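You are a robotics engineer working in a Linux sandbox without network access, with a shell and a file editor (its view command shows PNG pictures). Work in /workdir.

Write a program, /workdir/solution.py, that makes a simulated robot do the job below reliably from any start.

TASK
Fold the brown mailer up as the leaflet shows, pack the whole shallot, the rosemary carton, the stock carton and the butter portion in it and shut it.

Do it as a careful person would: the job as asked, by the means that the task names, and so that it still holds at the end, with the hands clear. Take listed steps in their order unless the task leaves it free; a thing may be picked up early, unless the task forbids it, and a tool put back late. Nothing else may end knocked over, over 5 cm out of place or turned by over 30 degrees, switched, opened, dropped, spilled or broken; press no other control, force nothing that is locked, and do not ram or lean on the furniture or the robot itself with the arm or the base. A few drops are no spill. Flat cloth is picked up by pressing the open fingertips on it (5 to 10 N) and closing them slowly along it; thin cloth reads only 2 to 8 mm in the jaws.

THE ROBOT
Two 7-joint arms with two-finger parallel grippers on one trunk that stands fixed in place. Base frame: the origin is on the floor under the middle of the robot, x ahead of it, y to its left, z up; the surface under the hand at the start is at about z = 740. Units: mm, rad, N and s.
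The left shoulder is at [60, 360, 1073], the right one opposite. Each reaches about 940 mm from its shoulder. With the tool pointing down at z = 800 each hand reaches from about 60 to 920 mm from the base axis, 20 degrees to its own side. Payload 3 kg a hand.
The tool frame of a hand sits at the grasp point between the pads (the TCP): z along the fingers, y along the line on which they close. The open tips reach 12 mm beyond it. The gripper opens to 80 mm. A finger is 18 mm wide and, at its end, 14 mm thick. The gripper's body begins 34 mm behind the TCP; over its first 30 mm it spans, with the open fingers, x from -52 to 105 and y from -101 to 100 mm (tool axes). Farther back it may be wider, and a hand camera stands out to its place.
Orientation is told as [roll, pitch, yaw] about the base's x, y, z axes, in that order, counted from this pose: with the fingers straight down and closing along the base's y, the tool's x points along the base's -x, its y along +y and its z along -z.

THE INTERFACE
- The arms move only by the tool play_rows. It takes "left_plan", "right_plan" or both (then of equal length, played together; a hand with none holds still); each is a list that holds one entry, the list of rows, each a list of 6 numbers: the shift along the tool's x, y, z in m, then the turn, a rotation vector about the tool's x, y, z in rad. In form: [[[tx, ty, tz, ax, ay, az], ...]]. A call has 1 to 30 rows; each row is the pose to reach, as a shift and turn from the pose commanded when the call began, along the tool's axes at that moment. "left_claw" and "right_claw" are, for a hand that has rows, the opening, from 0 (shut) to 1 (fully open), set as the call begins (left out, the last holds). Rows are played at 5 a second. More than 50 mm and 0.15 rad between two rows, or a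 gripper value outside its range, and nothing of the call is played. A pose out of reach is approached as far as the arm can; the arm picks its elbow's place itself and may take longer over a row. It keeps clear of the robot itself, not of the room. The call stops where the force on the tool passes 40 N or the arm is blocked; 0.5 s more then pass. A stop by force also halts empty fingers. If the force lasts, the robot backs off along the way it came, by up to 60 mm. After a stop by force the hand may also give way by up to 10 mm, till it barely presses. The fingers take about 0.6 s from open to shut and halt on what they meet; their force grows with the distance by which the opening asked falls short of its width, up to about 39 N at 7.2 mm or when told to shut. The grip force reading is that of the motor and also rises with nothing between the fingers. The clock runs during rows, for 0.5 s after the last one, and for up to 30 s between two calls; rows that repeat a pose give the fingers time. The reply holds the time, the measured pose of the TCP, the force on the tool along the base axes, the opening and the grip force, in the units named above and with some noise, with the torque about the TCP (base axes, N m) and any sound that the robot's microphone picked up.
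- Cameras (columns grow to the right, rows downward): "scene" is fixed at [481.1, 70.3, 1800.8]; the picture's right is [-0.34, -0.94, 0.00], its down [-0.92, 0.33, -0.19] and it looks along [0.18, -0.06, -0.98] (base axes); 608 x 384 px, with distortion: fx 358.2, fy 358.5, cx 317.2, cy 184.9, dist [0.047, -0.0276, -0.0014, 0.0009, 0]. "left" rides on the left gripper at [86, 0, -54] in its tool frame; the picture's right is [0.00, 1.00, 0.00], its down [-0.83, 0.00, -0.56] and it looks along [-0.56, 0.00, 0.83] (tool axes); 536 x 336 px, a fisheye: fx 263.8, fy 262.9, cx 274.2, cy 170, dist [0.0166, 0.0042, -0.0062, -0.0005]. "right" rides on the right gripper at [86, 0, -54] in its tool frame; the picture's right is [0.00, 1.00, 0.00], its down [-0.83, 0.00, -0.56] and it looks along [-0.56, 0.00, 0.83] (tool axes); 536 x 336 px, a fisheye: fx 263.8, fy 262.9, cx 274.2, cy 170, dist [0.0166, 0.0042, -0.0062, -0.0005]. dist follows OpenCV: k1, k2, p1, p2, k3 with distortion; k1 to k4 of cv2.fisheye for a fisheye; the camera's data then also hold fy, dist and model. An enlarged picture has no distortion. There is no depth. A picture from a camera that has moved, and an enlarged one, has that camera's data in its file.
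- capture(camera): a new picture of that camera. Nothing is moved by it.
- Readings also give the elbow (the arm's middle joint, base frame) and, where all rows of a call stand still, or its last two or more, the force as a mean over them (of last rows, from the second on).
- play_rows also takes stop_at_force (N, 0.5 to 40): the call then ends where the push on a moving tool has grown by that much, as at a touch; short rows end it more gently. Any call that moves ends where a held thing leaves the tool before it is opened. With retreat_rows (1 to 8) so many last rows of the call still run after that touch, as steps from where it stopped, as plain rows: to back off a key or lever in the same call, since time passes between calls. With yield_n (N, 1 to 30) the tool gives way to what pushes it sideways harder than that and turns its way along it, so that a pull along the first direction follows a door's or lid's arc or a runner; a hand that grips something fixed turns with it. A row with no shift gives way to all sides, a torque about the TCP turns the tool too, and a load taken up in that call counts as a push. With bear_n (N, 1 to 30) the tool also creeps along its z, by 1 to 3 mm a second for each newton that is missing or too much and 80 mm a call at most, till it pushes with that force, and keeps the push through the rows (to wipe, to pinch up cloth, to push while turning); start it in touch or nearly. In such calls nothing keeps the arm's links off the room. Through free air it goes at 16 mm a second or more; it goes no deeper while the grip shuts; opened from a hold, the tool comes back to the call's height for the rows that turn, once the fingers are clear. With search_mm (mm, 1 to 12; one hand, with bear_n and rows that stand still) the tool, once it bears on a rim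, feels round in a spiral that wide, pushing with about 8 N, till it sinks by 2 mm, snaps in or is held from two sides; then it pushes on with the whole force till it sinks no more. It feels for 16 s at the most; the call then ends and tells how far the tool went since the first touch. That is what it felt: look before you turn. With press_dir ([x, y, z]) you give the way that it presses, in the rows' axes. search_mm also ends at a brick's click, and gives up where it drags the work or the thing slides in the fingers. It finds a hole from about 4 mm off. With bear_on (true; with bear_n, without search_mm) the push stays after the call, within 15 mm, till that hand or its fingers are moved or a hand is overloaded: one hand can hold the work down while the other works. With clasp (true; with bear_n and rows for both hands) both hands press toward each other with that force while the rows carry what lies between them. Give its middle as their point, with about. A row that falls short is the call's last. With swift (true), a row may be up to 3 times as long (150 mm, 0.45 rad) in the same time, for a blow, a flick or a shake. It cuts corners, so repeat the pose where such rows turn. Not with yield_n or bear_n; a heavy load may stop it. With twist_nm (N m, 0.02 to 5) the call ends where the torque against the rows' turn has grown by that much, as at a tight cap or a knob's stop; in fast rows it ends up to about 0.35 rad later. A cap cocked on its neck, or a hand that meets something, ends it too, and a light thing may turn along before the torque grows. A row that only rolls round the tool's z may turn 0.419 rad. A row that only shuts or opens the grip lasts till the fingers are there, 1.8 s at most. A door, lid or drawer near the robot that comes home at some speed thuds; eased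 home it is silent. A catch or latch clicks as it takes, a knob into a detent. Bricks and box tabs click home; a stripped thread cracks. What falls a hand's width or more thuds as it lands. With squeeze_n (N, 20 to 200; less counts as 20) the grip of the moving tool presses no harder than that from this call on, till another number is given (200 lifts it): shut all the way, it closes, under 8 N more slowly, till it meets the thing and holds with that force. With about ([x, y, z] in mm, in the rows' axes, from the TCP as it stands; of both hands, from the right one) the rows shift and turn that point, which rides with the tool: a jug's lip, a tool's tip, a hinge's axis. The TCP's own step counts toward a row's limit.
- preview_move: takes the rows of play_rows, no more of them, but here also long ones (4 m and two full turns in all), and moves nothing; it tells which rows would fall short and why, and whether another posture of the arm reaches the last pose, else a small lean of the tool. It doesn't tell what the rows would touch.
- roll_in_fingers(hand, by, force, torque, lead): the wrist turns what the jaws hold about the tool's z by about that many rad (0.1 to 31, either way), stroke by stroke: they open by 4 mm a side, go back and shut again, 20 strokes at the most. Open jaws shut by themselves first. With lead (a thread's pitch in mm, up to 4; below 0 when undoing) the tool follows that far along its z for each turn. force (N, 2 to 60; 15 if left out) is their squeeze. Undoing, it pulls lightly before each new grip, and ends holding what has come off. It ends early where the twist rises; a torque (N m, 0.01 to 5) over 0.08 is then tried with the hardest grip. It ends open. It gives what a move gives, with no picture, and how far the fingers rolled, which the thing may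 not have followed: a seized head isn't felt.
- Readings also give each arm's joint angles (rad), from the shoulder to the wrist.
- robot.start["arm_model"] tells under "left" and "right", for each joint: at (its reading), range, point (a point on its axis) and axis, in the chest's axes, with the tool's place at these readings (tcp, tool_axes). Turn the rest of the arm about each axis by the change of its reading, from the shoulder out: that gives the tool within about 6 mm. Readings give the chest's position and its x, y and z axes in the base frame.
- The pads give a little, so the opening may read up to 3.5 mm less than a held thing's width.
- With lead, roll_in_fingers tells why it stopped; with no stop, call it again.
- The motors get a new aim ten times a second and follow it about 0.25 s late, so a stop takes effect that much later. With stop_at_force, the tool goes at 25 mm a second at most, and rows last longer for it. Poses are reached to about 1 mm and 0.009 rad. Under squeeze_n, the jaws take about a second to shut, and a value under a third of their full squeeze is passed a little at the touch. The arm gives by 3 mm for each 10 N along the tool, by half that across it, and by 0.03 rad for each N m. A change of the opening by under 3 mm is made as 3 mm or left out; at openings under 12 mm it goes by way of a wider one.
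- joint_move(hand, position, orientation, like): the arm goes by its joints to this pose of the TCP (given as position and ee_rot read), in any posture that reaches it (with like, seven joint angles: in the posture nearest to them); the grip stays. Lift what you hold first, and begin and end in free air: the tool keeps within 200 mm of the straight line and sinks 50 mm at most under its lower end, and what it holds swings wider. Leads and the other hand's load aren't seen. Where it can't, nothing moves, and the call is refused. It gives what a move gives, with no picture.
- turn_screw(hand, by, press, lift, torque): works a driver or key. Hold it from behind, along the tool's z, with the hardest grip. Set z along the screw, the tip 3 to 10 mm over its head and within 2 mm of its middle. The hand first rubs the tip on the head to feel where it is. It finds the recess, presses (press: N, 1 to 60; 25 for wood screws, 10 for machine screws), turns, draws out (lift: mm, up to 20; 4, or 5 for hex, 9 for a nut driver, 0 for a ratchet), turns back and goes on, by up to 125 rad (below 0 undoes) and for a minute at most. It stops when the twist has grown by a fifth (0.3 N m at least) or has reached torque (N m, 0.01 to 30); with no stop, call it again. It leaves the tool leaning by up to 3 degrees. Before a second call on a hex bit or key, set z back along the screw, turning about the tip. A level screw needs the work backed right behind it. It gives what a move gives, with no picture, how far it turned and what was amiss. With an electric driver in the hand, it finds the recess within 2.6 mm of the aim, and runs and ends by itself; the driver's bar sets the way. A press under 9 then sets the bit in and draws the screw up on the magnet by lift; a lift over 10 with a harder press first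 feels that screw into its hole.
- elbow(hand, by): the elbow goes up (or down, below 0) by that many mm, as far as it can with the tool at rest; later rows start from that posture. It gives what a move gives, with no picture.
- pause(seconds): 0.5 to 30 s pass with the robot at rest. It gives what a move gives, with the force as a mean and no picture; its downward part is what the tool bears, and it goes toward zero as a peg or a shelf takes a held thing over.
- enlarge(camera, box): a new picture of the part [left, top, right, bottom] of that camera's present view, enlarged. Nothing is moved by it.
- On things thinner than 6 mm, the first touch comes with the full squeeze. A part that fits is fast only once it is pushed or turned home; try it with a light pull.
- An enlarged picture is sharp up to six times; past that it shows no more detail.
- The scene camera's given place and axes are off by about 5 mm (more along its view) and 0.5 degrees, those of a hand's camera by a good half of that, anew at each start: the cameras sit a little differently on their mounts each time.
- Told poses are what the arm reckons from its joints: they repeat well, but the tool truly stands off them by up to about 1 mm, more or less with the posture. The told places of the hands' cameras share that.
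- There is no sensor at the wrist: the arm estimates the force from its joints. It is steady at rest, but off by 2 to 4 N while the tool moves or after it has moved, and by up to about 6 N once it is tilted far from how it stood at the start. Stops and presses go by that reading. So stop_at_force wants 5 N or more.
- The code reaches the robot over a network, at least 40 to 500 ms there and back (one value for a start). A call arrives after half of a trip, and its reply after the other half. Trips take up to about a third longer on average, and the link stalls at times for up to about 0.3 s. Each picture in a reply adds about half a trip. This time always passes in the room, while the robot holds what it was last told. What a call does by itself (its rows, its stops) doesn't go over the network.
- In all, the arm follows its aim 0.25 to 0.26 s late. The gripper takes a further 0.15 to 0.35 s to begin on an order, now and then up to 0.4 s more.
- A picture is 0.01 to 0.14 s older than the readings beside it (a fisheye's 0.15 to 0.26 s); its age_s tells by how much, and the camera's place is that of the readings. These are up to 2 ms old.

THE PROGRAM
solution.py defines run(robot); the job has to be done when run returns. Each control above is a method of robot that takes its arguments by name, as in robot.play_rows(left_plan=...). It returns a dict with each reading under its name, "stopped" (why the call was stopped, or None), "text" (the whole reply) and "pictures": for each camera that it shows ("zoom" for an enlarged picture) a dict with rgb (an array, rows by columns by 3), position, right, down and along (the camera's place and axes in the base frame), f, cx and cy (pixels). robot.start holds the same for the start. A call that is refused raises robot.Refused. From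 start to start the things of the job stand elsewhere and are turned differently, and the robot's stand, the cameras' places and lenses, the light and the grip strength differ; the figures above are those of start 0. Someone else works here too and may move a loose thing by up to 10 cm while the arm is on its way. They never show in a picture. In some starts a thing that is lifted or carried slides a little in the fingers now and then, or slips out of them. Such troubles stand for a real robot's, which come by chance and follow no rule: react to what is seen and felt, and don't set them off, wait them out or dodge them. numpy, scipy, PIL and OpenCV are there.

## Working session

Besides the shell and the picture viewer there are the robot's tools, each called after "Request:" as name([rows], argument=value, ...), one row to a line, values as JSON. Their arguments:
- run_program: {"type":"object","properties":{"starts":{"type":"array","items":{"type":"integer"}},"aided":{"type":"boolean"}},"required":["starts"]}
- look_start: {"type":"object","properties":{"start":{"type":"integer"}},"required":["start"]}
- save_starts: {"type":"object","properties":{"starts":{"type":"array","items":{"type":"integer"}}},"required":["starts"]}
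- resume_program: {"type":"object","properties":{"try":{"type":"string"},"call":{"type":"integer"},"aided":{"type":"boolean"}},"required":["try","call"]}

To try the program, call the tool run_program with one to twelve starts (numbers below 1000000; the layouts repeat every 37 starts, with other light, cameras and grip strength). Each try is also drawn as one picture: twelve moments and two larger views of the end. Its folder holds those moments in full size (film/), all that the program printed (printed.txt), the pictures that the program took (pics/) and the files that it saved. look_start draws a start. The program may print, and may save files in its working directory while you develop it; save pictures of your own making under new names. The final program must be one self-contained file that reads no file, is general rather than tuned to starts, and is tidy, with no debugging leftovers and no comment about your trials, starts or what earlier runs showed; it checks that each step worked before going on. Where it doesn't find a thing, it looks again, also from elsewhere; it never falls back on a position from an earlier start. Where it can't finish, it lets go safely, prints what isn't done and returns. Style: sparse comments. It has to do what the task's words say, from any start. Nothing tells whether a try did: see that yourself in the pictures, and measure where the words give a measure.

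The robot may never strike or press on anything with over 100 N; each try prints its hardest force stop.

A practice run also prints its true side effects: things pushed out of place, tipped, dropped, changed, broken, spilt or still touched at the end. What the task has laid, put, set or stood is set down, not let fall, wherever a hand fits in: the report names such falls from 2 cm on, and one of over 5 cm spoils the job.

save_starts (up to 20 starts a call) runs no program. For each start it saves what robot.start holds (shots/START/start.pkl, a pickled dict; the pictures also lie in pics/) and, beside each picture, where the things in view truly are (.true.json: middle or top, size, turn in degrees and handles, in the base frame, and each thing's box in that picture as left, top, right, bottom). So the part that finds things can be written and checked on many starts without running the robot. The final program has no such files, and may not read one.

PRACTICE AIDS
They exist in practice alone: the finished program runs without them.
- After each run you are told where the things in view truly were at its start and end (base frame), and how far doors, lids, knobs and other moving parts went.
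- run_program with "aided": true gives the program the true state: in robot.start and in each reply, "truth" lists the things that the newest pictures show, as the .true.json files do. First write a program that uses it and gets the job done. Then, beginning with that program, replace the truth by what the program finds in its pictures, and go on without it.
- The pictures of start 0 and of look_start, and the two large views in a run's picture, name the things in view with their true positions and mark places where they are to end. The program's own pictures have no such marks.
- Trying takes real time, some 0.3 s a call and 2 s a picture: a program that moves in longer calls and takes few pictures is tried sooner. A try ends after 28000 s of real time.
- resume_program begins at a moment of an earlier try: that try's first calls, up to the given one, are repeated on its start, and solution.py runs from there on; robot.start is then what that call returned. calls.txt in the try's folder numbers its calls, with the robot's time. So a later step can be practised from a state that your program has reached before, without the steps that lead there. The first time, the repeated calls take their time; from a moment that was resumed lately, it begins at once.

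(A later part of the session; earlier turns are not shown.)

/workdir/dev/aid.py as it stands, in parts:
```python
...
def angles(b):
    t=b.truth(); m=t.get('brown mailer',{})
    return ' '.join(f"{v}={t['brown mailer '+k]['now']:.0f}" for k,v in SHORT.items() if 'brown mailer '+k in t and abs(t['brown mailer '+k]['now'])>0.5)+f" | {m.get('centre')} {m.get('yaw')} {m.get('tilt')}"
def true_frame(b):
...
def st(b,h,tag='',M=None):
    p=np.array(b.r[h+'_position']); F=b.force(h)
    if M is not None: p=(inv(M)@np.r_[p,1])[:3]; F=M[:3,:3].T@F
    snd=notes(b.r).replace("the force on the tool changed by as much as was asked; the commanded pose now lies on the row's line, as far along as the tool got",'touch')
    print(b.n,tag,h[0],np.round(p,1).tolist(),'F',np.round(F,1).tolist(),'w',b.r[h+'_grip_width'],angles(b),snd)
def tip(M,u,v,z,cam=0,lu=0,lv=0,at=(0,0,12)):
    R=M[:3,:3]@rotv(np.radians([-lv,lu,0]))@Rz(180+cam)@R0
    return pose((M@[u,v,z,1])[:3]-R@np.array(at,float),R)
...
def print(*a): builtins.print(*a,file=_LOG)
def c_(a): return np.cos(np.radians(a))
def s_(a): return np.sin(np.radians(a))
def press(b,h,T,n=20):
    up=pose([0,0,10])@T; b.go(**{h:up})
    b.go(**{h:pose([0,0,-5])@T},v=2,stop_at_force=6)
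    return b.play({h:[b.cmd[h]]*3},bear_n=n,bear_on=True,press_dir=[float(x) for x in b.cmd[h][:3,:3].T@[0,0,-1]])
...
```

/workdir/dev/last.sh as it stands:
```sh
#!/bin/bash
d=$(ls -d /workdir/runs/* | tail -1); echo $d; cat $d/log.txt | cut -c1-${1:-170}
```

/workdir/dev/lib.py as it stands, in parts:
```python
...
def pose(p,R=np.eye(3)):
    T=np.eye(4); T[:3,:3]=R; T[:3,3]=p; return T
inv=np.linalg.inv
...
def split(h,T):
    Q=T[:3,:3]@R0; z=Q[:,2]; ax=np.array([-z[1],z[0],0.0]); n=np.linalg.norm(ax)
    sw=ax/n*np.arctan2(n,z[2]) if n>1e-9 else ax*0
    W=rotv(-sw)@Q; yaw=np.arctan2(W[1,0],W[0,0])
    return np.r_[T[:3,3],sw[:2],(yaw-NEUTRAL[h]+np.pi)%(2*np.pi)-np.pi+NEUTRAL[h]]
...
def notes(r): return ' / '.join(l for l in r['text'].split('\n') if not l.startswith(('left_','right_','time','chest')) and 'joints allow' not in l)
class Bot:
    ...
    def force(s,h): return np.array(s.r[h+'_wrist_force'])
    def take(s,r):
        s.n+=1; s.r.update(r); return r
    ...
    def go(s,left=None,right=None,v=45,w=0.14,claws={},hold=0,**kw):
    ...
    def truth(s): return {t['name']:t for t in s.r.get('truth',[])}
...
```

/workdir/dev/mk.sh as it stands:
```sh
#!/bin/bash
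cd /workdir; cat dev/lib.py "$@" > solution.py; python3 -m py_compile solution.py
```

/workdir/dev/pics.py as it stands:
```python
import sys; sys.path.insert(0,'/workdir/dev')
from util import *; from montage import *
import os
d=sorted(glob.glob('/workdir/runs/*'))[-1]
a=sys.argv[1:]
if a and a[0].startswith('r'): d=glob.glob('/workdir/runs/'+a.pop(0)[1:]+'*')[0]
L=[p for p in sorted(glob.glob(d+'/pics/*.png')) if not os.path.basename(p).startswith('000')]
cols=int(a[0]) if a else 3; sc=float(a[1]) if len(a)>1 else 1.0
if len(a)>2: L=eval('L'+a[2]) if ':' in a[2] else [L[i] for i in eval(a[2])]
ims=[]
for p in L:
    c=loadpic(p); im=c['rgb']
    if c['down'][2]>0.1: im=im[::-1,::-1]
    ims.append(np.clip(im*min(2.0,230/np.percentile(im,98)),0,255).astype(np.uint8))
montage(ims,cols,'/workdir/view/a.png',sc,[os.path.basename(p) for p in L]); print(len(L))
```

View /workdir/view/a.png

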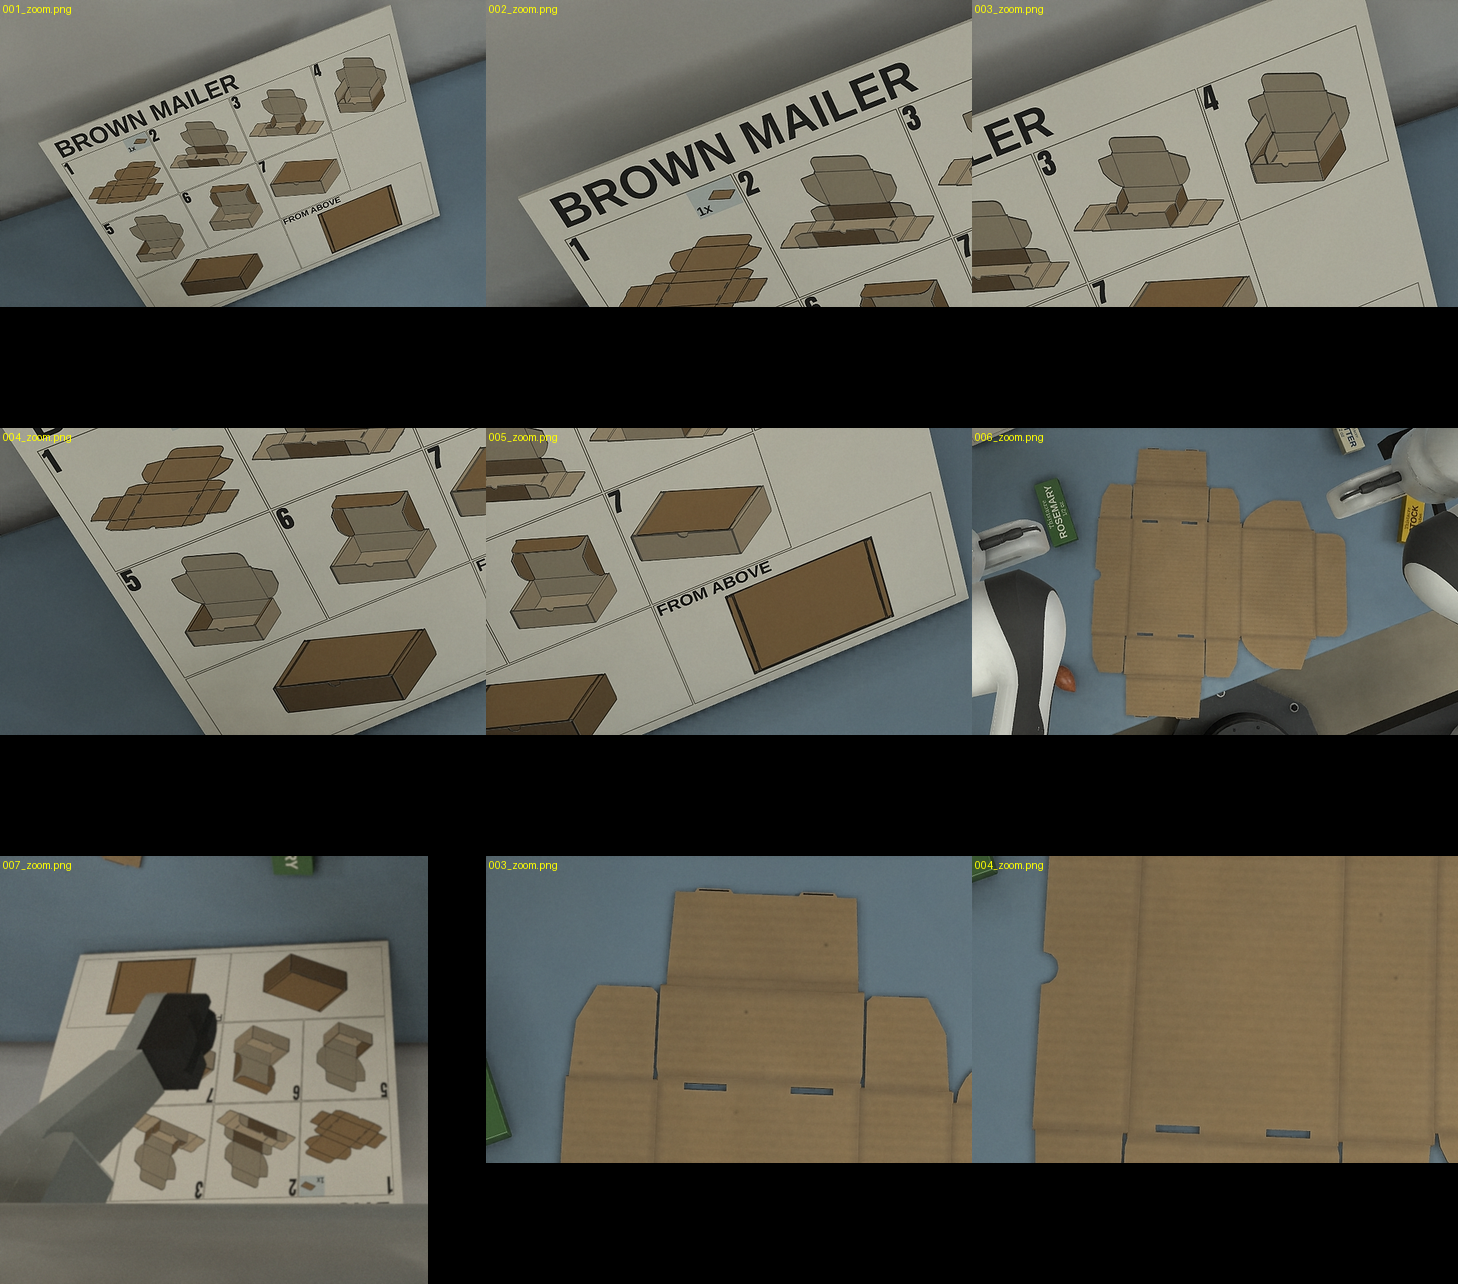

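```bash
cd /workdir; cat > dev/e2.py <<'E'
def main(b):
    M=true_frame(b); robot=b.robot
    A=(-9,0,12); U=-30
    b.go(left=tip(M,U,-160,120,-90),right=tip(M,U,30,120,90,0,25),claws={'left':0,'right':1})
    press(b,'right',tip(M,U,30,3.2,90,0,25,(9,0,12)),20); st(b,'right','bear',M)
    T=lambda v,z,l=0: tip(M,U,v,z,-90,0,-l,at=A)
    now=lambda: b.truth()['brown mailer front wall']['now']
    for k in range(3):
        M=true_frame(b)
        b.go(left=[T(-140,15),T(-136,3),T(-136,0)],v=8,hold=1)
        b.go(left=T(-129.5,0),v=2,hold=1); st(b,'left','edge',M)
        b.go(left=[T(-69-(60.5-min(a,6)*0.3)*c_(a),63*s_(a)) for a in range(2,11,2)],hold=1); st(b,'left','a10',M)
        if now()>4: break
    b.go(left=[T(-69-59*c_(a),63*s_(a)) for a in range(13,41,3)],hold=2); st(b,'left','a40',M)
    b.go(left=T(-150,45),v=10,hold=2); st(b,'left','away',M)
    b.go(right=[tip(M,U,30,20,90,0,25,(9,0,12)),tip(M,U,62,20,90,0,30,(9,0,12))])
    press(b,'right',tip(M,U,62,3.2,90,0,30,(9,0,12)),15); st(b,'right','bear',M)
    def W(a,e=10):
        if a<90: return T(-69-63*c_(a)-1.6*s_(a),max(2,1.6+63*s_(a)-1.6*c_(a)-e),a/5)
        return T(-69-(63-e)*c_(a)-1.6*s_(a),1.6+(63-e)*s_(a)-1.6*c_(a),18)
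    for tg,wait in ((60,0),(90,0),(90,25),(110,0),(125,0),(140,0),(140,20),(160,0)):
        M=true_frame(b)
        a0=now(); p=W(a0)
        b.go(left=[pose(M[:3,:3]@[0,-12,0])@p,p],v=15)
        al=np.linspace(a0,tg,13)
        b.go(left=[W(a) for a in al[1:]],hold=3); st(b,'left',f'to{tg}',M)
        if wait: b.take(robot.pause(seconds=wait)); st(b,'left','held',M)
        b.go(left=[W(a) for a in np.linspace(tg,tg-20,5)]+[pose(M[:3,:3]@[0,-5,40])@W(tg-20),pose(M[:3,:3]@[0,-60,40])@W(tg-20)],hold=3); st(b,'left','free',M)
    b.take(robot.pause(seconds=30)); st(b,'left','later',M)
E
dev/mk.sh dev/aid.py dev/e2.py
```

```text
(no output)
```

Request:
run_program(starts=[5], aided=true)

```text
start 5: the program ran to its end; ended at 83 s after 26 calls; force stops 1, the hardest at 40 N; side effects: kit box is still touched; picture: runs/017_start5/film.png
truly, at the start (base frame, mm): brown mailer middle [613.0, 9.0, 742.0], turned -172.0 degrees; whole shallot middle [640.0, 304.0, 755.0], turned -166.0 degrees; brown mailer inside top [614.0, 5.0, 743.0], turned -172.0 degrees; rosemary carton middle [480.0, 249.0, 751.0], turned -50.0 degrees; stock carton middle [588.0, -419.0, 751.0], turned 68.0 degrees; butter portion middle [448.0, -336.0, 751.0], turned 58.0 degrees; brown mailer right lid wing middle [523.0, -208.0, 742.0], turned to 0.0 degrees (shut 90.0, open 0.0); brown mailer front wall middle [599.0, 108.0, 742.0], turned to -0.0 degrees (shut 90.0, open 0.0); brown mailer lid middle [642.0, -189.0, 742.0], turned to -0.0 degrees (shut 90.0, open 0.0); brown mailer tuck flap middle [655.0, -283.0, 742.0], turned to 0.0 degrees (shut 90.0, open 0.0); brown mailer left front ear middle [734.0, 126.0, 742.0], turned to -0.0 degrees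 (shut 90.0, open 0.0); brown mailer right back ear middle [493.0, -109.0, 742.0], turned to -0.0 degrees (shut 90.0, open 0.0); brown mailer right front ear middle [465.0, 88.0, 742.0], turned to -0.0 degrees (shut 90.0, open 0.0); brown mailer back wall middle [628.0, -91.0, 742.0], turned to 0.0 degrees (shut 90.0, open 0.0); brown mailer left outer wall middle [752.0, 29.0, 742.0], turned to 0.0 degrees (shut 90.0, open 0.0); brown mailer right outer wall middle [475.0, -11.0, 742.0], turned to 0.0 degrees (shut 90.0, open 0.0)
truly, at the end (base frame, mm): brown mailer middle [619.0, 3.0, 741.0], turned -172.0 degrees; brown mailer inside top [619.0, 0.0, 743.0], turned -172.0 degrees; rosemary carton middle [480.0, 249.0, 751.0], turned -50.0 degrees; stock carton middle [588.0, -419.0, 751.0], turned 68.0 degrees; butter portion middle [448.0, -336.0, 751.0], turned 58.0 degrees; brown mailer back wall middle [633.0, -96.0, 742.0], turned to 0.0 degrees (shut 90.0, open 0.0); brown mailer front wall middle [606.0, 93.0, 764.0], turned to 45.8 degrees (shut 90.0, open 0.0); brown mailer left back ear middle [767.0, -76.0, 742.0], turned to 0.1 degrees (shut 90.0, open 0.0); brown mailer left front ear middle [741.0, 112.0, 763.0], turned to 0.0 degrees (shut 90.0, open 0.0); brown mailer left outer wall middle [757.0, 23.0, 742.0], turned to 0.3 degrees (shut 90.0, open 0.0); brown mailer lid middle [647.0, -194.0, 742.0], turned to -0.0 degrees (shut 90.0, open 0.0); brown mailer left wall top middle [792.0, 28.0, 742.0], turned to -0.0 degrees (shut 90.0, open 0.0); brown mailer left lid wing middle [766.0, -179.0, 742.0], turned to 0.0 degrees (shut 90.0, open 0.0); brown mailer right back ear middle [498.0, -114.0, 742.0], turned to 0.1 degrees (shut 90.0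, open 0.0); brown mailer right front ear middle [472.0, 74.0, 763.0], turned to -0.0 degrees (shut 90.0, open 0.0); brown mailer right outer wall middle [480.0, -16.0, 742.0], turned to 0.1 degrees (shut 90.0, open 0.0)
truly, parts that move: brown mailer right lid wing turns from 90 (shut) to 0 (open) degrees: 0 at the start, 0 to 0 on the way, 0 at the end; brown mailer front wall turns from 90 (shut) to 0 (open) degrees: -0 at the start, -0 to 80.9 on the way, 45.8 at the end; brown mailer lid turns from 90 (shut) to 0 (open) degrees: -0 at the start, -0 to -0 on the way, -0 at the end; brown mailer tuck flap turns from 90 (shut) to 0 (open) degrees: 0 at the start, 0 to 0 on the way, 0 at the end; brown mailer left front ear turns from 90 (shut) to 0 (open) degrees: -0 at the start, -0 to -0 on the way, 0 at the end; brown mailer right back ear turns from 90 (shut) to 0 (open) degrees: -0 at the start, -0 to 0.1 on the way, 0.1 at the end; brown mailer right front ear turns from 90 (shut) to 0 (open) degrees: -0 at the start, -0 to -0 on the way, -0 at the end; brown mailer back wall turns from 90 (shut) to 0 (open) degrees: 0 at the start, 0 to 0 on the way, 0 at the end
```

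```bash
cd /workdir; dev/last.sh
```

```text
/workdir/runs/017_start5
4 bear r [-30.0, 26.6, 18.3] F [7.2, 0.6, 21.1] w 80.0  | [614.0, 9.0, 741.0] -172.0 0 
6 edge l [-29.9, -141.5, 12.5] F [-0.0, -5.1, 2.1] w 0.0  | [614.0, 9.0, 741.0] -172.0 0 
7 a10 l [-30.2, -140.1, 22.0] F [-1.3, -7.4, -2.1] w 0.0 F=8 | [615.0, 9.0, 741.0] -172.0 0 
8 a40 l [-29.7, -123.1, 52.6] F [-1.4, 2.2, 0.5] w 0.0  | [615.0, 9.0, 741.0] -172.0 0 
9 away l [-29.6, -158.8, 57.0] F [-0.6, 1.5, 1.0] w 0.0  | [615.0, 9.0, 741.0] -172.0 0 
13 bear r [-30.2, 60.4, 18.5] F [2.7, -1.7, 15.6] w 79.8  | [615.0, 8.0, 741.0] -172.0 0 
15 to60 l [-30.0, -113.2, 55.7] F [0.3, -0.0, 0.1] w 0.0  | [615.0, 8.0, 741.0] -172.0 0 
16 free l [-30.0, -188.9, 81.3] F [0.1, 2.0, -0.1] w 0.0  | [615.0, 8.0, 741.0] -172.0 0 
18 to90 l [-30.4, -83.1, 63.6] F [-1.0, 1.2, -0.2] w 0.0 F=1 | [615.0, 8.0, 741.0] -172.0 0 
19 free l [-29.3, -163.6, 99.8] F [-0.8, 2.6, 0.3] w 0.0 F=1 | [615.0, 8.0, 741.0] -172.0 0 
21 to90 l [-32.5, -84.0, 72.2] F [1.0, -5.5, 16.3] w 0.0 F=81 LO=1 | [619.0, 2.0, 741.0] -172.0 0 
22 held l [-32.7, -83.9, 72.3] F [0.4, -5.0, 16.2] w 0.0 F=81 LO=1 | [619.0, 2.0, 741.0] -172.0 0 
ABORT 23 stops so far: 1, the hardest at 40 N / stopped in row 7 (right hand): the force on the tool passed its limit at 40 N (the readings are from after the stop); the 
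```

```bash
cd /workdir; cat >> dev/aid.py <<'E'
def lean_on(b,h,T,n=20):
    b.go(**{h:pose([0,0,8])@T},v=20,hold=1); f0=b.force(h)[2]
    b.go(**{h:pose([0,0,-n*0.22])@T},v=4,hold=2)
    f=b.force(h)[2]-f0
    if abs(f-n)>4: b.go(**{h:pose([0,0,(f-n)*0.25])@b.cmd[h]},hold=2)
def st2(b,tag,M):
    o=[]
    for h in ('left','right'):
        p=(inv(M)@np.r_[b.r[h+'_position'],1])[:3]; F=M[:3,:3].T@b.force(h)
        o.append(h[0]+'(%.1f %.1f %.1f) F(%.0f %.0f %.0f)'%(*p,*F))
    d=inv(M)@true_frame(b)
    print(b.n,tag,*o,angles(b).split('|')[0],'d(%.1f %.1f %.1f)'%(d[0,3],d[1,3],np.degrees(np.arctan2(d[1,0],d[0,0]))),'z',b.truth()['brown mailer']['centre'][2],notes(b.r)[:90])
E
cat > dev/e2.py <<'E'
def main(b):
    M=true_frame(b); robot=b.robot
    A=(-9,0,12); U=-30
    b.go(left=tip(M,U,-160,120,-90),right=tip(M,U,40,120,90,0,25),claws={'left':0,'right':1})
    lean_on(b,'right',tip(M,U,40,3.2,90,0,25,(9,0,12)),22); st2(b,'bear',M)
    T=lambda v,z,l=0: tip(M,U,v,z,-90,0,-l,at=A)
    now=lambda: b.truth()['brown mailer front wall']['now']
    for k in range(3):
        M=true_frame(b)
        b.go(left=[T(-140,15),T(-136,3),T(-136,-0.5)],v=8,hold=1)
        b.go(left=T(-126,-0.5),v=2,hold=1); st2(b,'edge',M)
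        for a0 in (0,10,20,30):
            b.go(left=[T(-69-(57-min(a,10)*0.15)*c_(a),60*s_(a)) for a in range(a0+2,a0+11,2)],hold=1); st2(b,f'a{a0+10}',M)
        b.go(left=T(-150,45),v=10,hold=2); st2(b,'away',M)
        if now()>4: break
    def W(a,e=12):
        if a<90: return T(-69-63*c_(a)-1.6*s_(a),max(2,1.6+63*s_(a)-1.6*c_(a)-e),a/5)
        return T(-69-(63-e)*c_(a)-1.6*s_(a),1.6+(63-e)*s_(a)-1.6*c_(a),18)
    for tg,wait in ((60,0),(90,0),(90,25),(110,0),(125,0),(140,0),(140,20),(160,0)):
        M=true_frame(b)
        a0=now(); p=W(a0); o=pose(M[:3,:3]@[0,-12,0])@p
        b.go(left=[pose([0,0,b.cmd['left'][2,3]-o[2,3]])@o,o,p],v=15)
        al=np.linspace(a0,tg,13)
        b.go(left=[W(a) for a in al[1:]],hold=3); st2(b,f'to{tg}',M)
        if wait: b.take(robot.pause(seconds=wait)); st2(b,'held',M)
        b.go(left=[W(a) for a in np.linspace(tg,tg-20,5)]+[pose(M[:3,:3]@[0,-25,25])@W(tg-20),pose(M[:3,:3]@[0,-60,25])@W(tg-20)],hold=3); st2(b,'free',M)
    b.take(robot.pause(seconds=30)); st2(b,'later',M)
E
dev/mk.sh dev/aid.py dev/e2.py
```

```text
(no output)
```

Request:
run_program(starts=[5], aided=true)

```text
start 5: the program ran to its end; ended at 18 s after 9 calls; force stops 1, the hardest at 40 N; side effects: kit box is still touched; picture: runs/018_start5/film.png
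truly, at the start (base frame, mm): brown mailer middle [613.0, 9.0, 742.0], turned -172.0 degrees; whole shallot middle [640.0, 304.0, 755.0], turned -166.0 degrees; brown mailer inside top [614.0, 5.0, 743.0], turned -172.0 degrees; rosemary carton middle [480.0, 249.0, 751.0], turned -50.0 degrees; stock carton middle [588.0, -419.0, 751.0], turned 68.0 degrees; butter portion middle [448.0, -336.0, 751.0], turned 58.0 degrees; brown mailer right lid wing middle [523.0, -208.0, 742.0], turned to 0.0 degrees (shut 90.0, open 0.0); brown mailer front wall middle [599.0, 108.0, 742.0], turned to -0.0 degrees (shut 90.0, open 0.0); brown mailer lid middle [642.0, -189.0, 742.0], turned to -0.0 degrees (shut 90.0, open 0.0); brown mailer tuck flap middle [655.0, -283.0, 742.0], turned to 0.0 degrees (shut 90.0, open 0.0); brown mailer left front ear middle [734.0, 126.0, 742.0], turned to -0.0 degrees (shut 90.0, open 0.0); brown mailer right back ear middle [493.0, -109.0, 742.0], turned to -0.0 degrees (shut 90.0, open 0.0); brown mailer right front ear middle [465.0, 88.0, 742.0], turned to -0.0 degrees (shut 90.0, open 0.0); brown mailer back wall middle [628.0, -91.0, 742.0], turned to 0.0 degrees (shut 90.0, open 0.0); brown mailer left outer wall middle [752.0, 29.0, 742.0], turned to 0.0 degrees (shut 90.0, open 0.0); brown mailer right outer wall middle [475.0, -11.0, 742.0], turned to 0.0 degrees (shut 90.0, open 0.0)
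truly, at the end (base frame, mm): brown mailer middle [614.0, 8.0, 742.0], turned -172.0 degrees; whole shallot middle [640.0, 304.0, 755.0], turned -166.0 degrees; brown mailer inside top [615.0, 4.0, 743.0], turned -172.0 degrees; rosemary carton middle [480.0, 249.0, 751.0], turned -50.0 degrees; stock carton middle [588.0, -419.0, 751.0], turned 68.0 degrees; brown mailer front wall middle [600.0, 107.0, 742.0], turned to -0.0 degrees (shut 90.0, open 0.0); brown mailer back wall middle [628.0, -92.0, 741.0], turned to 0.0 degrees (shut 90.0, open 0.0); brown mailer left front ear middle [735.0, 125.0, 742.0], turned to 0.0 degrees (shut 90.0, open 0.0); brown mailer left outer wall middle [753.0, 28.0, 742.0], turned to 0.0 degrees (shut 90.0, open 0.0); brown mailer left back ear middle [763.0, -71.0, 742.0], turned to 0.0 degrees (shut 90.0, open 0.0); brown mailer left wall top middle [787.0, 33.0, 742.0], turned to -0.0 degrees (shut 90.0, open 0.0); brown mailer lid middle [642.0, -190.0, 741.0], turned to -0.0 degrees (shut 90.0, open 0.0); brown mailer right front ear middle [466.0, 87.0, 742.0], turned to 0.0 degrees (shut 90.0, open 0.0); brown mailer right outer wall middle [476.0, -12.0, 742.0], turned to 0.0 degrees (shut 90.0, open 0.0); brown mailer right back ear middle [494.0, -110.0, 742.0], turned to 0.0 degrees (shut 90.0, open 0.0); brown mailer left inner wall middle [821.0, 37.0, 742.0], turned to -0.0 degrees (shut 90.0, open 0.0)
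truly, parts that move: brown mailer right lid wing turns from 90 (shut) to 0 (open) degrees: 0 at the start, 0 to 0 on the way, 0 at the end; brown mailer front wall turns from 90 (shut) to 0 (open) degrees: -0 at the start, -0 to -0 on the way, -0 at the end; brown mailer lid turns from 90 (shut) to 0 (open) degrees: -0 at the start, -0 to -0 on the way, -0 at the end; brown mailer tuck flap turns from 90 (shut) to 0 (open) degrees: 0 at the start, 0 to 0 on the way, 0 at the end; brown mailer left front ear turns from 90 (shut) to 0 (open) degrees: -0 at the start, -0 to -0 on the way, 0 at the end; brown mailer right back ear turns from 90 (shut) to 0 (open) degrees: -0 at the start, -0 to -0 on the way, 0 at the end; brown mailer right front ear turns from 90 (shut) to 0 (open) degrees: -0 at the start, -0 to -0 on the way, 0 at the end; brown mailer back wall turns from 90 (shut) to 0 (open) degrees: 0 at the start, 0 to 0 on the way, 0 at the end
```

```bash
cd /workdir; dev/last.sh
```

```text
/workdir/runs/018_start5
4 bear l(-29.6 -159.9 132.1) F(-1 3 -0) r(-30.6 37.1 18.2) F(5 -0 17)   d(-0.5 -0.1 -0.2) z 741.0 
ABORT 6 stops so far: 1, the hardest at 40 N / stopped in row 6 (right hand): the force on the tool passed its limit at 40 N (the readings are from after the stop); the c
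```

```bash
cd /workdir; cat runs/018_start5/calls.txt; cat runs/018_start5/printed.txt; python3 dev/pics.py 3 0.9
```

```text
1 4.1 s play_rows
2 6.3 s play_rows
3 8.4 s play_rows
4 9.8 s play_rows
5 14.3 s play_rows
6 16.4 s play_rows
7 16.7 s capture
8 17.3 s capture
9 17.8 s capture
3
```

View /workdir/view/a.png

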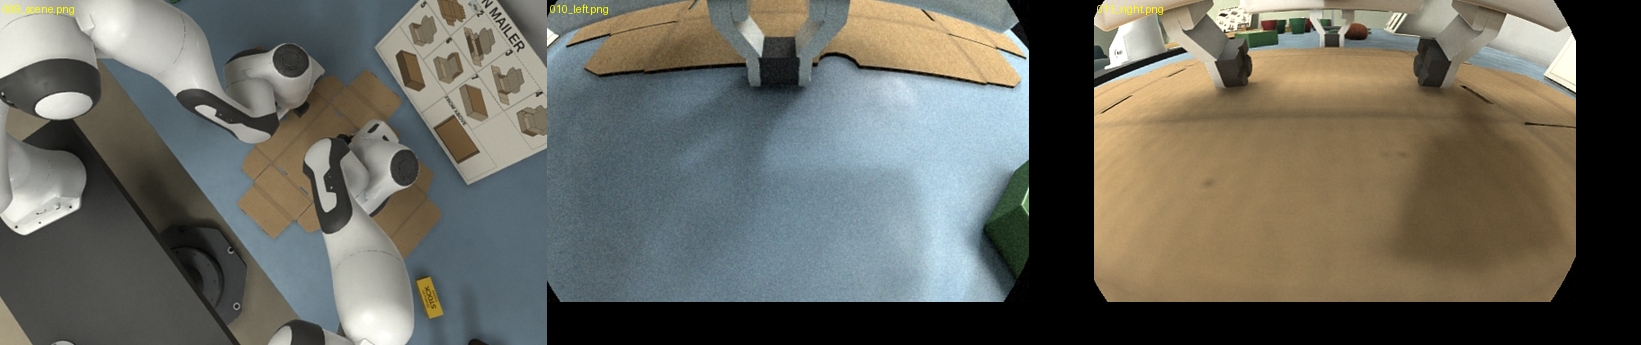

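```bash
cd /workdir; cat > dev/e2.py <<'E'
def main(b):
    M=true_frame(b); robot=b.robot
    Bot.play=_play
    A=(-9,0,12); U=-30
    b.go(left=tip(M,U,-160,120,-90),right=tip(M,U,40,120,90,0,25),claws={'left':0,'right':1})
    for lean,cl,V in ((25,1,40),(10,1,60),(25,0,40)):
        M=true_frame(b)
        b.go(right=tip(M,U,V,30,90,0,lean,(9,0,12)),claws={'right':cl})
        lean_on(b,'right',tip(M,U,V,3.2,90,0,lean,(9,0,12)),20); st2(b,'bear',M)
        T=lambda v,z,l=0: tip(M,U,v,z,-90,0,-l,at=A)
        b.go(left=[T(-140,15),T(-136,3),T(-134,0.5)],v=8,hold=1)
        for v in range(-131,-119,1):
            b.go(left=T(v,0.5),v=2,hold=1); st2(b,'edge',M)
            if b.r['stopped']: break
        b.go(left=T(-140,15),right=pose([0,0,20])@b.cmd['right'],v=10)
E
dev/mk.sh dev/aid.py dev/e2.py
```

```text
(no output)
```

Request:
run_program(starts=[5], aided=true)

```text
start 5: the program ran to its end; ended at 80 s after 54 calls; force stops 1, the hardest at 40 N; side effects: none; picture: runs/019_start5/film.png
truly, at the start (base frame, mm): brown mailer middle [613.0, 9.0, 742.0], turned -172.0 degrees; whole shallot middle [640.0, 304.0, 755.0], turned -166.0 degrees; brown mailer inside top [614.0, 5.0, 743.0], turned -172.0 degrees; rosemary carton middle [480.0, 249.0, 751.0], turned -50.0 degrees; stock carton middle [588.0, -419.0, 751.0], turned 68.0 degrees; butter portion middle [448.0, -336.0, 751.0], turned 58.0 degrees; brown mailer right lid wing middle [523.0, -208.0, 742.0], turned to 0.0 degrees (shut 90.0, open 0.0); brown mailer front wall middle [599.0, 108.0, 742.0], turned to -0.0 degrees (shut 90.0, open 0.0); brown mailer lid middle [642.0, -189.0, 742.0], turned to -0.0 degrees (shut 90.0, open 0.0); brown mailer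 tuck flap middle [655.0, -283.0, 742.0], turned to 0.0 degrees (shut 90.0, open 0.0); brown mailer left front ear middle [734.0, 126.0, 742.0], turned to -0.0 degrees (shut 90.0, open 0.0); brown mailer right back ear middle [493.0, -109.0, 742.0], turned to -0.0 degrees (shut 90.0, open 0.0); brown mailer right front ear middle [465.0, 88.0, 742.0], turned to -0.0 degrees (shut 90.0, open 0.0); brown mailer back wall middle [628.0, -91.0, 742.0], turned to 0.0 degrees (shut 90.0, open 0.0); brown mailer left outer wall middle [752.0, 29.0, 742.0], turned to 0.0 degrees (shut 90.0, open 0.0); brown mailer right outer wall middle [475.0, -11.0, 742.0], turned to 0.0 degrees (shut 90.0, open 0.0)
truly, at the end (base frame, mm): brown mailer middle [620.0, -15.0, 741.0], turned -171.0 degrees; whole shallot middle [640.0, 304.0, 755.0], turned -166.0 degrees; brown mailer inside top [621.0, -19.0, 743.0], turned -171.0 degrees; rosemary carton middle [480.0, 249.0, 751.0], turned -50.0 degrees; stock carton middle [588.0, -419.0, 751.0], turned 68.0 degrees; butter portion middle [448.0, -336.0, 751.0], turned 58.0 degrees; brown mailer front wall middle [605.0, 84.0, 742.0], turned to 0.2 degrees (shut 90.0, open 0.0); brown mailer back wall middle [635.0, -115.0, 741.0], turned to 0.0 degrees (shut 90.0, open 0.0); brown mailer left outer wall middle [758.0, 6.0, 742.0], turned to 0.0 degrees (shut 90.0, open 0.0); brown mailer left front ear middle [739.0, 103.0, 742.0], turned to 0.0 degrees (shut 90.0, open 0.0); brown mailer left back ear middle [770.0, -93.0, 742.0], turned to 0.2 degrees (shut 90.0, open 0.0); brown mailer left wall top middle [793.0, 11.0, 742.0], turned to -0.0 degrees (shut 90.0, open 0.0); brown mailer lid middle [650.0, -213.0, 742.0], turned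 to 0.0 degrees (shut 90.0, open 0.0); brown mailer right outer wall middle [482.0, -37.0, 742.0], turned to 0.0 degrees (shut 90.0, open 0.0); brown mailer right front ear middle [470.0, 62.0, 742.0], turned to 0.0 degrees (shut 90.0, open 0.0); brown mailer left inner wall middle [827.0, 16.0, 742.0], turned to -0.0 degrees (shut 90.0, open 0.0)
truly, parts that move: brown mailer right lid wing turns from 90 (shut) to 0 (open) degrees: 0 at the start, 0 to 0 on the way, 0 at the end; brown mailer front wall turns from 90 (shut) to 0 (open) degrees: -0 at the start, -0 to 1.3 on the way, 0.2 at the end; brown mailer lid turns from 90 (shut) to 0 (open) degrees: -0 at the start, -0 to -0 on the way, 0 at the end; brown mailer tuck flap turns from 90 (shut) to 0 (open) degrees: 0 at the start, 0 to 0 on the way, 0 at the end; brown mailer left front ear turns from 90 (shut) to 0 (open) degrees: -0 at the start, -0 to -0 on the way, 0 at the end; brown mailer right back ear turns from 90 (shut) to 0 (open) degrees: -0 at the start, -0 to 0.2 on the way, 0.2 at the end; brown mailer right front ear turns from 90 (shut) to 0 (open) degrees: -0 at the start, -0 to -0 on the way, 0 at the end; brown mailer back wall turns from 90 (shut) to 0 (open) degrees: 0 at the start, 0 to 0 on the way, 0 at the end
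```

```bash
cd /workdir; dev/last.sh
```

```text
/workdir/runs/019_start5
5 bear l(-29.7 -160.0 131.9) F(-1 1 0) r(-30.2 37.2 18.3) F(3 1 14)   d(-0.5 -0.1 -0.3) z 741.0 
7 edge l(-29.9 -141.4 12.3) F(-0 -2 0) r(-30.4 37.3 18.3) F(3 1 14)   d(-0.6 -0.1 -0.3) z 741.0 
8 edge l(-30.1 -141.3 12.3) F(2 -4 1) r(-30.5 37.3 18.3) F(3 1 14)   d(-0.6 -0.1 -0.3) z 741.0 
9 edge l(-30.2 -141.3 12.3) F(1 -5 1) r(-30.5 37.3 18.3) F(3 1 14)   d(-0.6 -0.1 -0.3) z 741.0 
10 edge l(-30.3 -141.0 12.3) F(1 -7 1) r(-30.6 37.5 18.3) F(2 1 14)   d(-1.0 0.3 -0.0) z 741.0 
11 edge l(-30.6 -140.6 12.3) F(-0 -9 1) r(-31.0 37.7 18.3) F(2 2 14)   d(-0.9 0.5 -0.0) z 741.0 
12 edge l(-30.8 -139.7 12.4) F(0 -10 1) r(-31.4 38.1 18.3) F(1 3 13)   d(-1.4 1.4 -0.2) z 741.0 
13 edge l(-31.3 -138.6 12.3) F(-1 -10 1) r(-31.7 38.7 18.7) F(1 3 13)   d(-1.7 2.4 -0.0) z 741.0 
14 edge l(-31.2 -138.5 12.3) F(-2 -11 1) r(-31.7 38.8 18.7) F(1 4 13)   d(-1.7 2.4 -0.0) z 741.0 
15 edge l(-31.4 -138.0 12.4) F(-0 -12 2) r(-31.8 39.2 18.7) F(1 4 13)   d(-1.6 3.1 -0.1) z 741.0 
16 edge l(-31.3 -137.2 12.4) F(-1 -13 2) r(-32.1 40.0 18.3) F(1 5 13)   d(-1.9 3.6 -0.2) z 741.0 
17 edge l(-31.3 -136.8 12.4) F(-1 -14 2) r(-32.1 40.3 18.3) F(1 5 13)   d(-2.0 4.3 -0.2) z 741.0 
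18 edge l(-31.9 -135.5 12.4) F(-0 -13 2) r(-32.4 40.5 18.4) F(1 6 13)   d(-2.2 5.5 -0.0) z 741.0 
23 bear l(-29.2 -154.9 26.8) F(0 2 1) r(-30.8 52.8 17.2) F(2 1 13) F=1  d(-0.9 -0.1 -0.2) z 741.0 
25 edge l(-30.2 -141.4 12.4) F(0 -2 0) r(-30.9 52.8 17.2) F(2 1 13) F=1  d(-0.9 -0.1 -0.2) z 741.0 
26 edge l(-30.3 -141.3 12.3) F(1 -5 0) r(-30.9 52.9 17.2) F(2 1 13) F=1  d(-0.9 -0.1 -0.2) z 741.0 
27 edge l(-30.4 -141.2 12.3) F(1 -5 0) r(-31.0 52.9 17.2) F(2 1 13) F=1  d(-0.9 -0.1 -0.2) z 741.0 
28 edge l(-30.9 -140.3 12.2) F(1 -6 -0) r(-31.2 53.5 16.8) F(2 2 13)   d(-0.9 0.4 -0.3) z 741.0 
29 edge l(-31.0 -139.8 12.2) F(1 -8 0) r(-31.5 53.8 16.8) F(1 2 12)   d(-1.0 1.1 -0.2) z 741.0 
30 edge l(-31.1 -139.5 12.2) F(1 -9 0) r(-31.6 54.0 17.2) F(1 2 12)   d(-1.3 1.2 -0.5) z 741.0 
31 edge l(-31.2 -139.4 12.2) F(1 -9 0) r(-31.6 54.1 17.2) F(1 3 12)   d(-1.6 1.5 -0.4) z 741.0 
32 edge l(-31.3 -138.3 12.2) F(1 -10 0) r(-31.8 54.9 17.2) F(1 3 12)   d(-1.6 2.6 -0.3) z 741.0 
33 edge l(-31.4 -137.9 12.2) F(1 -11 1) r(-31.9 55.3 17.2) F(1 4 13)   d(-1.5 3.0 -0.2) z 741.0 
34 edge l(-31.2 -137.3 12.3) F(-0 -12 1) r(-31.6 55.9 17.2) F(1 5 13)   d(-1.4 3.5 -0.3) z 741.0 
35 edge l(-32.1 -135.7 12.1) F(-1 2 1) r(-31.6 56.4 17.5) F(-2 -2 0)   d(-1.8 8.2 0.0) z 741.0 stops so far: 1, the hardest at 40 N / stopped in row 2 (right hand): the f
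40 bear l(-27.8 -157.2 27.1) F(1 2 0) r(-31.9 40.0 18.6) F(0 -1 5)   d(0.0 -0.2 0.1) z 741.0 stops so far: 1, the hardest at 40 N
42 edge l(-29.9 -140.8 12.3) F(-0 -2 1) r(-32.2 40.3 18.6) F(-0 -1 5)   d(-0.1 0.2 0.0) z 741.0 stops so far: 1, the hardest at 40 N
43 edge l(-30.0 -140.6 12.3) F(0 -2 1) r(-32.2 40.5 18.6) F(-0 -1 5)   d(-0.2 0.5 0.1) z 741.0 stops so far: 1, the hardest at 40 N
44 edge l(-29.9 -139.3 12.3) F(-1 -2 0) r(-32.2 41.4 18.6) F(-1 1 5)   d(-0.5 2.1 0.1) z 741.0 stops so far: 1, the hardest at 40 N
45 edge l(-29.9 -139.3 12.3) F(-1 -4 0) r(-32.2 41.4 18.6) F(-1 1 5)   d(-0.5 2.1 0.1) z 741.0 stops so far: 1, the hardest at 40 N
46 edge l(-30.1 -137.7 12.3) F(-1 -4 0) r(-32.3 41.5 18.6) F(-1 1 5)   d(-0.6 3.5 0.2) z 741.0 stops so far: 1, the hardest at 40 N
47 edge l(-30.0 -136.6 12.1) F(-1 -4 1) r(-32.3 41.5 18.6) F(-1 1 5)   d(-0.4 4.8 0.2) z 741.0 stops so far: 1, the hardest at 40 N
48 edge l(-30.1 -135.2 12.4) F(0 -3 1) r(-32.2 41.5 18.7) F(-1 1 4)   d(-0.6 6.0 0.1) z 741.0 stops so far: 1, the hardest at 40 N
49 edge l(-29.6 -134.7 12.3) F(-0 -4 1) r(-32.1 41.5 18.6) F(-1 1 5)   d(-0.6 6.7 0.2) z 741.0 stops so far: 1, the hardest at 40 N
50 edge l(-29.8 -133.3 12.3) F(-0 -5 1) r(-32.1 41.3 18.6) F(-1 1 5)   d(-0.6 7.9 0.2) z 741.0 stops so far: 1, the hardest at 40 N
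51 edge l(-29.9 -132.4 12.0) F(-0 -4 1) r(-32.1 41.3 18.6) F(-1 1 5)   d(-0.4 8.8 0.2) z 741.0 stops so far: 1, the hardest at 40 N
52 edge l(-30.0 -131.2 12.3) F(0 -5 1) r(-32.0 41.0 18.7) F(-0 1 5)   d(-0.6 10.2 0.1) z 741.0 stops so far: 1, the hardest at 40 N
53 edge l(-30.0 -131.2 12.2) F(0 -5 1) r(-32.0 40.9 18.6) F(-0 1 6)   d(-0.6 10.2 0.1) z 741.0 stops so far: 1, the hardest at 40 N
```

```bash
cd /workdir; cat > dev/e3.py <<'E'
def main(b):
    M=true_frame(b); robot=b.robot; U=-30
    Bot.play=_play
    b.go(left=tip(M,U,-160,120,0),right=tip(M,U,30,120,90,0,25),claws={'left':0,'right':1})
    now=lambda: b.truth()['brown mailer front wall']['now']
    for name,cam,A,cl,z0,l0,l1 in (('yout',0,(0,-13.5,12),0,0,0,0),('youtlow',0,(0,-13.5,12),0,-1.5,0,0),('youtfollow',0,(0,-13.5,12),0,0,0,0.5),('youtaway',0,(0,-13.5,12),0,0,0,-0.7),('x',-90,(-9,0,12),0,0,0,0),('xlow',-90,(-9,0,12),0,-1.5,0,0),('xfollow',-90,(-9,0,12),0,0,0,0.5),('pad',0,(0,40,12),1,-0.5,-5,0),('padfollow',0,(0,40,12),1,-0.5,-5,0.6)):
        M=true_frame(b)
        b.go(right=tip(M,U,35,15,90,0,25,(9,0,12)),left=tip(M,U,-145,25,cam,0,l0,at=A),claws={'left':cl})
        b.go(right=tip(M,U,35,3.2-6,90,0,25,(9,0,12)),v=5,hold=2); fh=b.force('right')[2]
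        out=[]
        for push,sp in ((3,3),(3,1.5),(5,3)):
            M=true_frame(b)
            T=lambda v,z,a=0: tip(M,U,v,z,cam,0,l0+l1*a,at=A)
            b.go(left=[T(-140,15),T(-136,3),T(-135,z0)],v=8,hold=1)
            b.go(left=T(-132+push,z0),v=2,hold=1); f=(M[:3,:3].T@b.force('left'))[1]
            b.go(left=[T(-69-(63-push-min(a,6)*0.3)*c_(a),63*s_(a),a) for a in np.arange(sp,21.1,sp)],hold=1)
            a1=now(); F=M[:3,:3].T@b.force('left'); s1=b.r['stopped']
            b.take(robot.pause(seconds=2))
            out.append(f"p{push},s{sp}:f{f:.0f},a{a1:.1f}>{now():.1f},F{F[1]:.0f},{F[2]:.0f}"+('STOP' if s1 else ''))
            b.go(left=T(-145,25,10),v=10,hold=1); out.append(f'rest{now():.1f}')
        print(name,f'h{fh:.0f}',*out)
E
dev/mk.sh dev/aid.py dev/e3.py
```

```text
(no output)
```

Request:
run_program(starts=[5], aided=true)

```text
start 5: the program ran to its end; ended at 344 s after 154 calls; force stops 3, the hardest at 40 N; side effects: kit box is still touched; picture: runs/020_start5/film.png
truly, at the start (base frame, mm): brown mailer middle [613.0, 9.0, 742.0], turned -172.0 degrees; whole shallot middle [640.0, 304.0, 755.0], turned -166.0 degrees; brown mailer inside top [614.0, 5.0, 743.0], turned -172.0 degrees; rosemary carton middle [480.0, 249.0, 751.0], turned -50.0 degrees; stock carton middle [588.0, -419.0, 751.0], turned 68.0 degrees; butter portion middle [448.0, -336.0, 751.0], turned 58.0 degrees; brown mailer right lid wing middle [523.0, -208.0, 742.0], turned to 0.0 degrees (shut 90.0, open 0.0); brown mailer front wall middle [599.0, 108.0, 742.0], turned to -0.0 degrees (shut 90.0, open 0.0); brown mailer lid middle [642.0, -189.0, 742.0], turned to -0.0 degrees (shut 90.0, open 0.0); brown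 mailer tuck flap middle [655.0, -283.0, 742.0], turned to 0.0 degrees (shut 90.0, open 0.0); brown mailer left front ear middle [734.0, 126.0, 742.0], turned to -0.0 degrees (shut 90.0, open 0.0); brown mailer right back ear middle [493.0, -109.0, 742.0], turned to -0.0 degrees (shut 90.0, open 0.0); brown mailer right front ear middle [465.0, 88.0, 742.0], turned to -0.0 degrees (shut 90.0, open 0.0); brown mailer back wall middle [628.0, -91.0, 742.0], turned to 0.0 degrees (shut 90.0, open 0.0); brown mailer left outer wall middle [752.0, 29.0, 742.0], turned to 0.0 degrees (shut 90.0, open 0.0); brown mailer right outer wall middle [475.0, -11.0, 742.0], turned to 0.0 degrees (shut 90.0, open 0.0)
truly, at the end (base frame, mm): brown mailer middle [628.0, -140.0, 741.0], turned -163.0 degrees; whole shallot middle [640.0, 304.0, 755.0], turned -166.0 degrees; brown mailer inside top [630.0, -144.0, 743.0], turned -163.0 degrees; rosemary carton middle [480.0, 249.0, 751.0], turned -50.0 degrees; stock carton middle [576.0, -467.0, 751.0], turned 51.0 degrees; butter portion middle [448.0, -336.0, 751.0], turned 58.0 degrees; brown mailer front wall middle [598.0, -44.0, 742.0], turned to 0.1 degrees (shut 90.0, open 0.0); brown mailer back wall middle [659.0, -236.0, 741.0], turned to 0.0 degrees (shut 90.0, open 0.0); brown mailer left front ear middle [728.0, -4.0, 742.0], turned to 0.0 degrees (shut 90.0, open 0.0); brown mailer left outer wall middle [762.0, -98.0, 742.0], turned to 0.0 degrees (shut 90.0, open 0.0); brown mailer left back ear middle [788.0, -194.0, 742.0], turned to 0.0 degrees (shut 90.0, open 0.0); brown mailer left wall top middle [795.0, -87.0, 742.0], turned to -0.0 degrees (shut 90.0, open 0.0); brown mailer right front ear middle [469.0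, -86.0, 742.0], turned to 0.0 degrees (shut 90.0, open 0.0); brown mailer right outer wall middle [495.0, -182.0, 742.0], turned to 0.0 degrees (shut 90.0, open 0.0); brown mailer left inner wall middle [828.0, -77.0, 742.0], turned to -0.0 degrees (shut 90.0, open 0.0); brown mailer lid middle [688.0, -330.0, 741.0], turned to -0.0 degrees (shut 90.0, open 0.0)
truly, parts that move: brown mailer right lid wing turns from 90 (shut) to 0 (open) degrees: 0 at the start, 0 to 0 on the way, 0 at the end; brown mailer front wall turns from 90 (shut) to 0 (open) degrees: -0 at the start, -0 to 14.6 on the way, 0.1 at the end; brown mailer lid turns from 90 (shut) to 0 (open) degrees: -0 at the start, -0 to 0.1 on the way, -0 at the end; brown mailer tuck flap turns from 90 (shut) to 0 (open) degrees: 0 at the start, 0 to 0 on the way, 0 at the end; brown mailer left front ear turns from 90 (shut) to 0 (open) degrees: -0 at the start, -0 to 0.1 on the way, 0 at the end; brown mailer right back ear turns from 90 (shut) to 0 (open) degrees: -0 at the start, -0 to 0.1 on the way, 0 at the end; brown mailer right front ear turns from 90 (shut) to 0 (open) degrees: -0 at the start, -0 to 0.1 on the way, 0 at the end; brown mailer back wall turns from 90 (shut) to 0 (open) degrees: 0 at the start, 0 to 3.8 on the way, 0 at the end
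```

```bash
cd /workdir; dev/last.sh 220
```

```text
/workdir/runs/020_start5
yout h12 p3,s3:f-5,a13.4>13.4,F-7,-4 rest0.0 p3,s1.5:f-4,a13.6>13.6,F-8,-4 rest0.0 p5,s3:f-9,a14.6>14.6,F-10,-1 rest0.1
youtlow h11 p3,s3:f-8,a13.3>13.3,F-8,-3 rest0.4 p3,s1.5:f-6,a6.5>6.5,F-4,-1 rest0.1 p5,s3:f-3,a7.8>7.9,F-2,-4 rest0.0
youtfollow h-1 p3,s3:f-2,a-0.0>-0.0,F-0,0 rest0.0 p3,s1.5:f-2,a0.0>0.0,F2,-1 rest0.0 p5,s3:f-5,a0.4>0.4,F2,-1 rest0.4
youtaway h2 p3,s3:f-0,a0.1>0.1,F1,0 rest0.1 p3,s1.5:f-3,a0.0>0.0,F2,2 rest0.0 p5,s3:f-2,a1.1>1.0,F2,-2 rest1.0
x h-0 p3,s3:f-3,a5.5>0.4,F-3,-3 rest0.4 p3,s1.5:f-3,a0.8>0.8,F1,-0 rest0.8 p5,s3:f-4,a7.7>0.1,F-3,-2 rest0.1
xlow h0 p3,s3:f-3,a6.1>0.2,F-4,-2 rest0.2 p3,s1.5:f1,a0.4>0.4,F1,-1 rest0.4 p5,s3:f-3,a1.2>1.2,F1,-1 rest1.2
xfollow h0 p3,s3:f-1,a0.7>0.7,F1,-1 rest0.7 p3,s1.5:f-1,a0.3>0.3,F-0,-1 rest0.3 p5,s3:f-0,a0.1>0.1,F0,-0 rest0.1
pad h-0 p3,s3:f-5,a0.2>0.2,F-4,-2 rest0.2 p3,s1.5:f-8,a0.0>0.0,F-8,-5 rest0.0 p5,s3:f-11,a0.0>0.0,F-11,-9 rest0.0
SHORT left 11 0.12 stops so far: 3, the hardest at 40 N
padfollow h-0 p3,s3:f-5,a0.1>0.1,F-19,8 rest0.1 p3,s1.5:f-11,a0.1>0.1,F-26,11 rest0.1 p5,s3:f-20,a0.1>0.1,F-30,10 rest0.1
```

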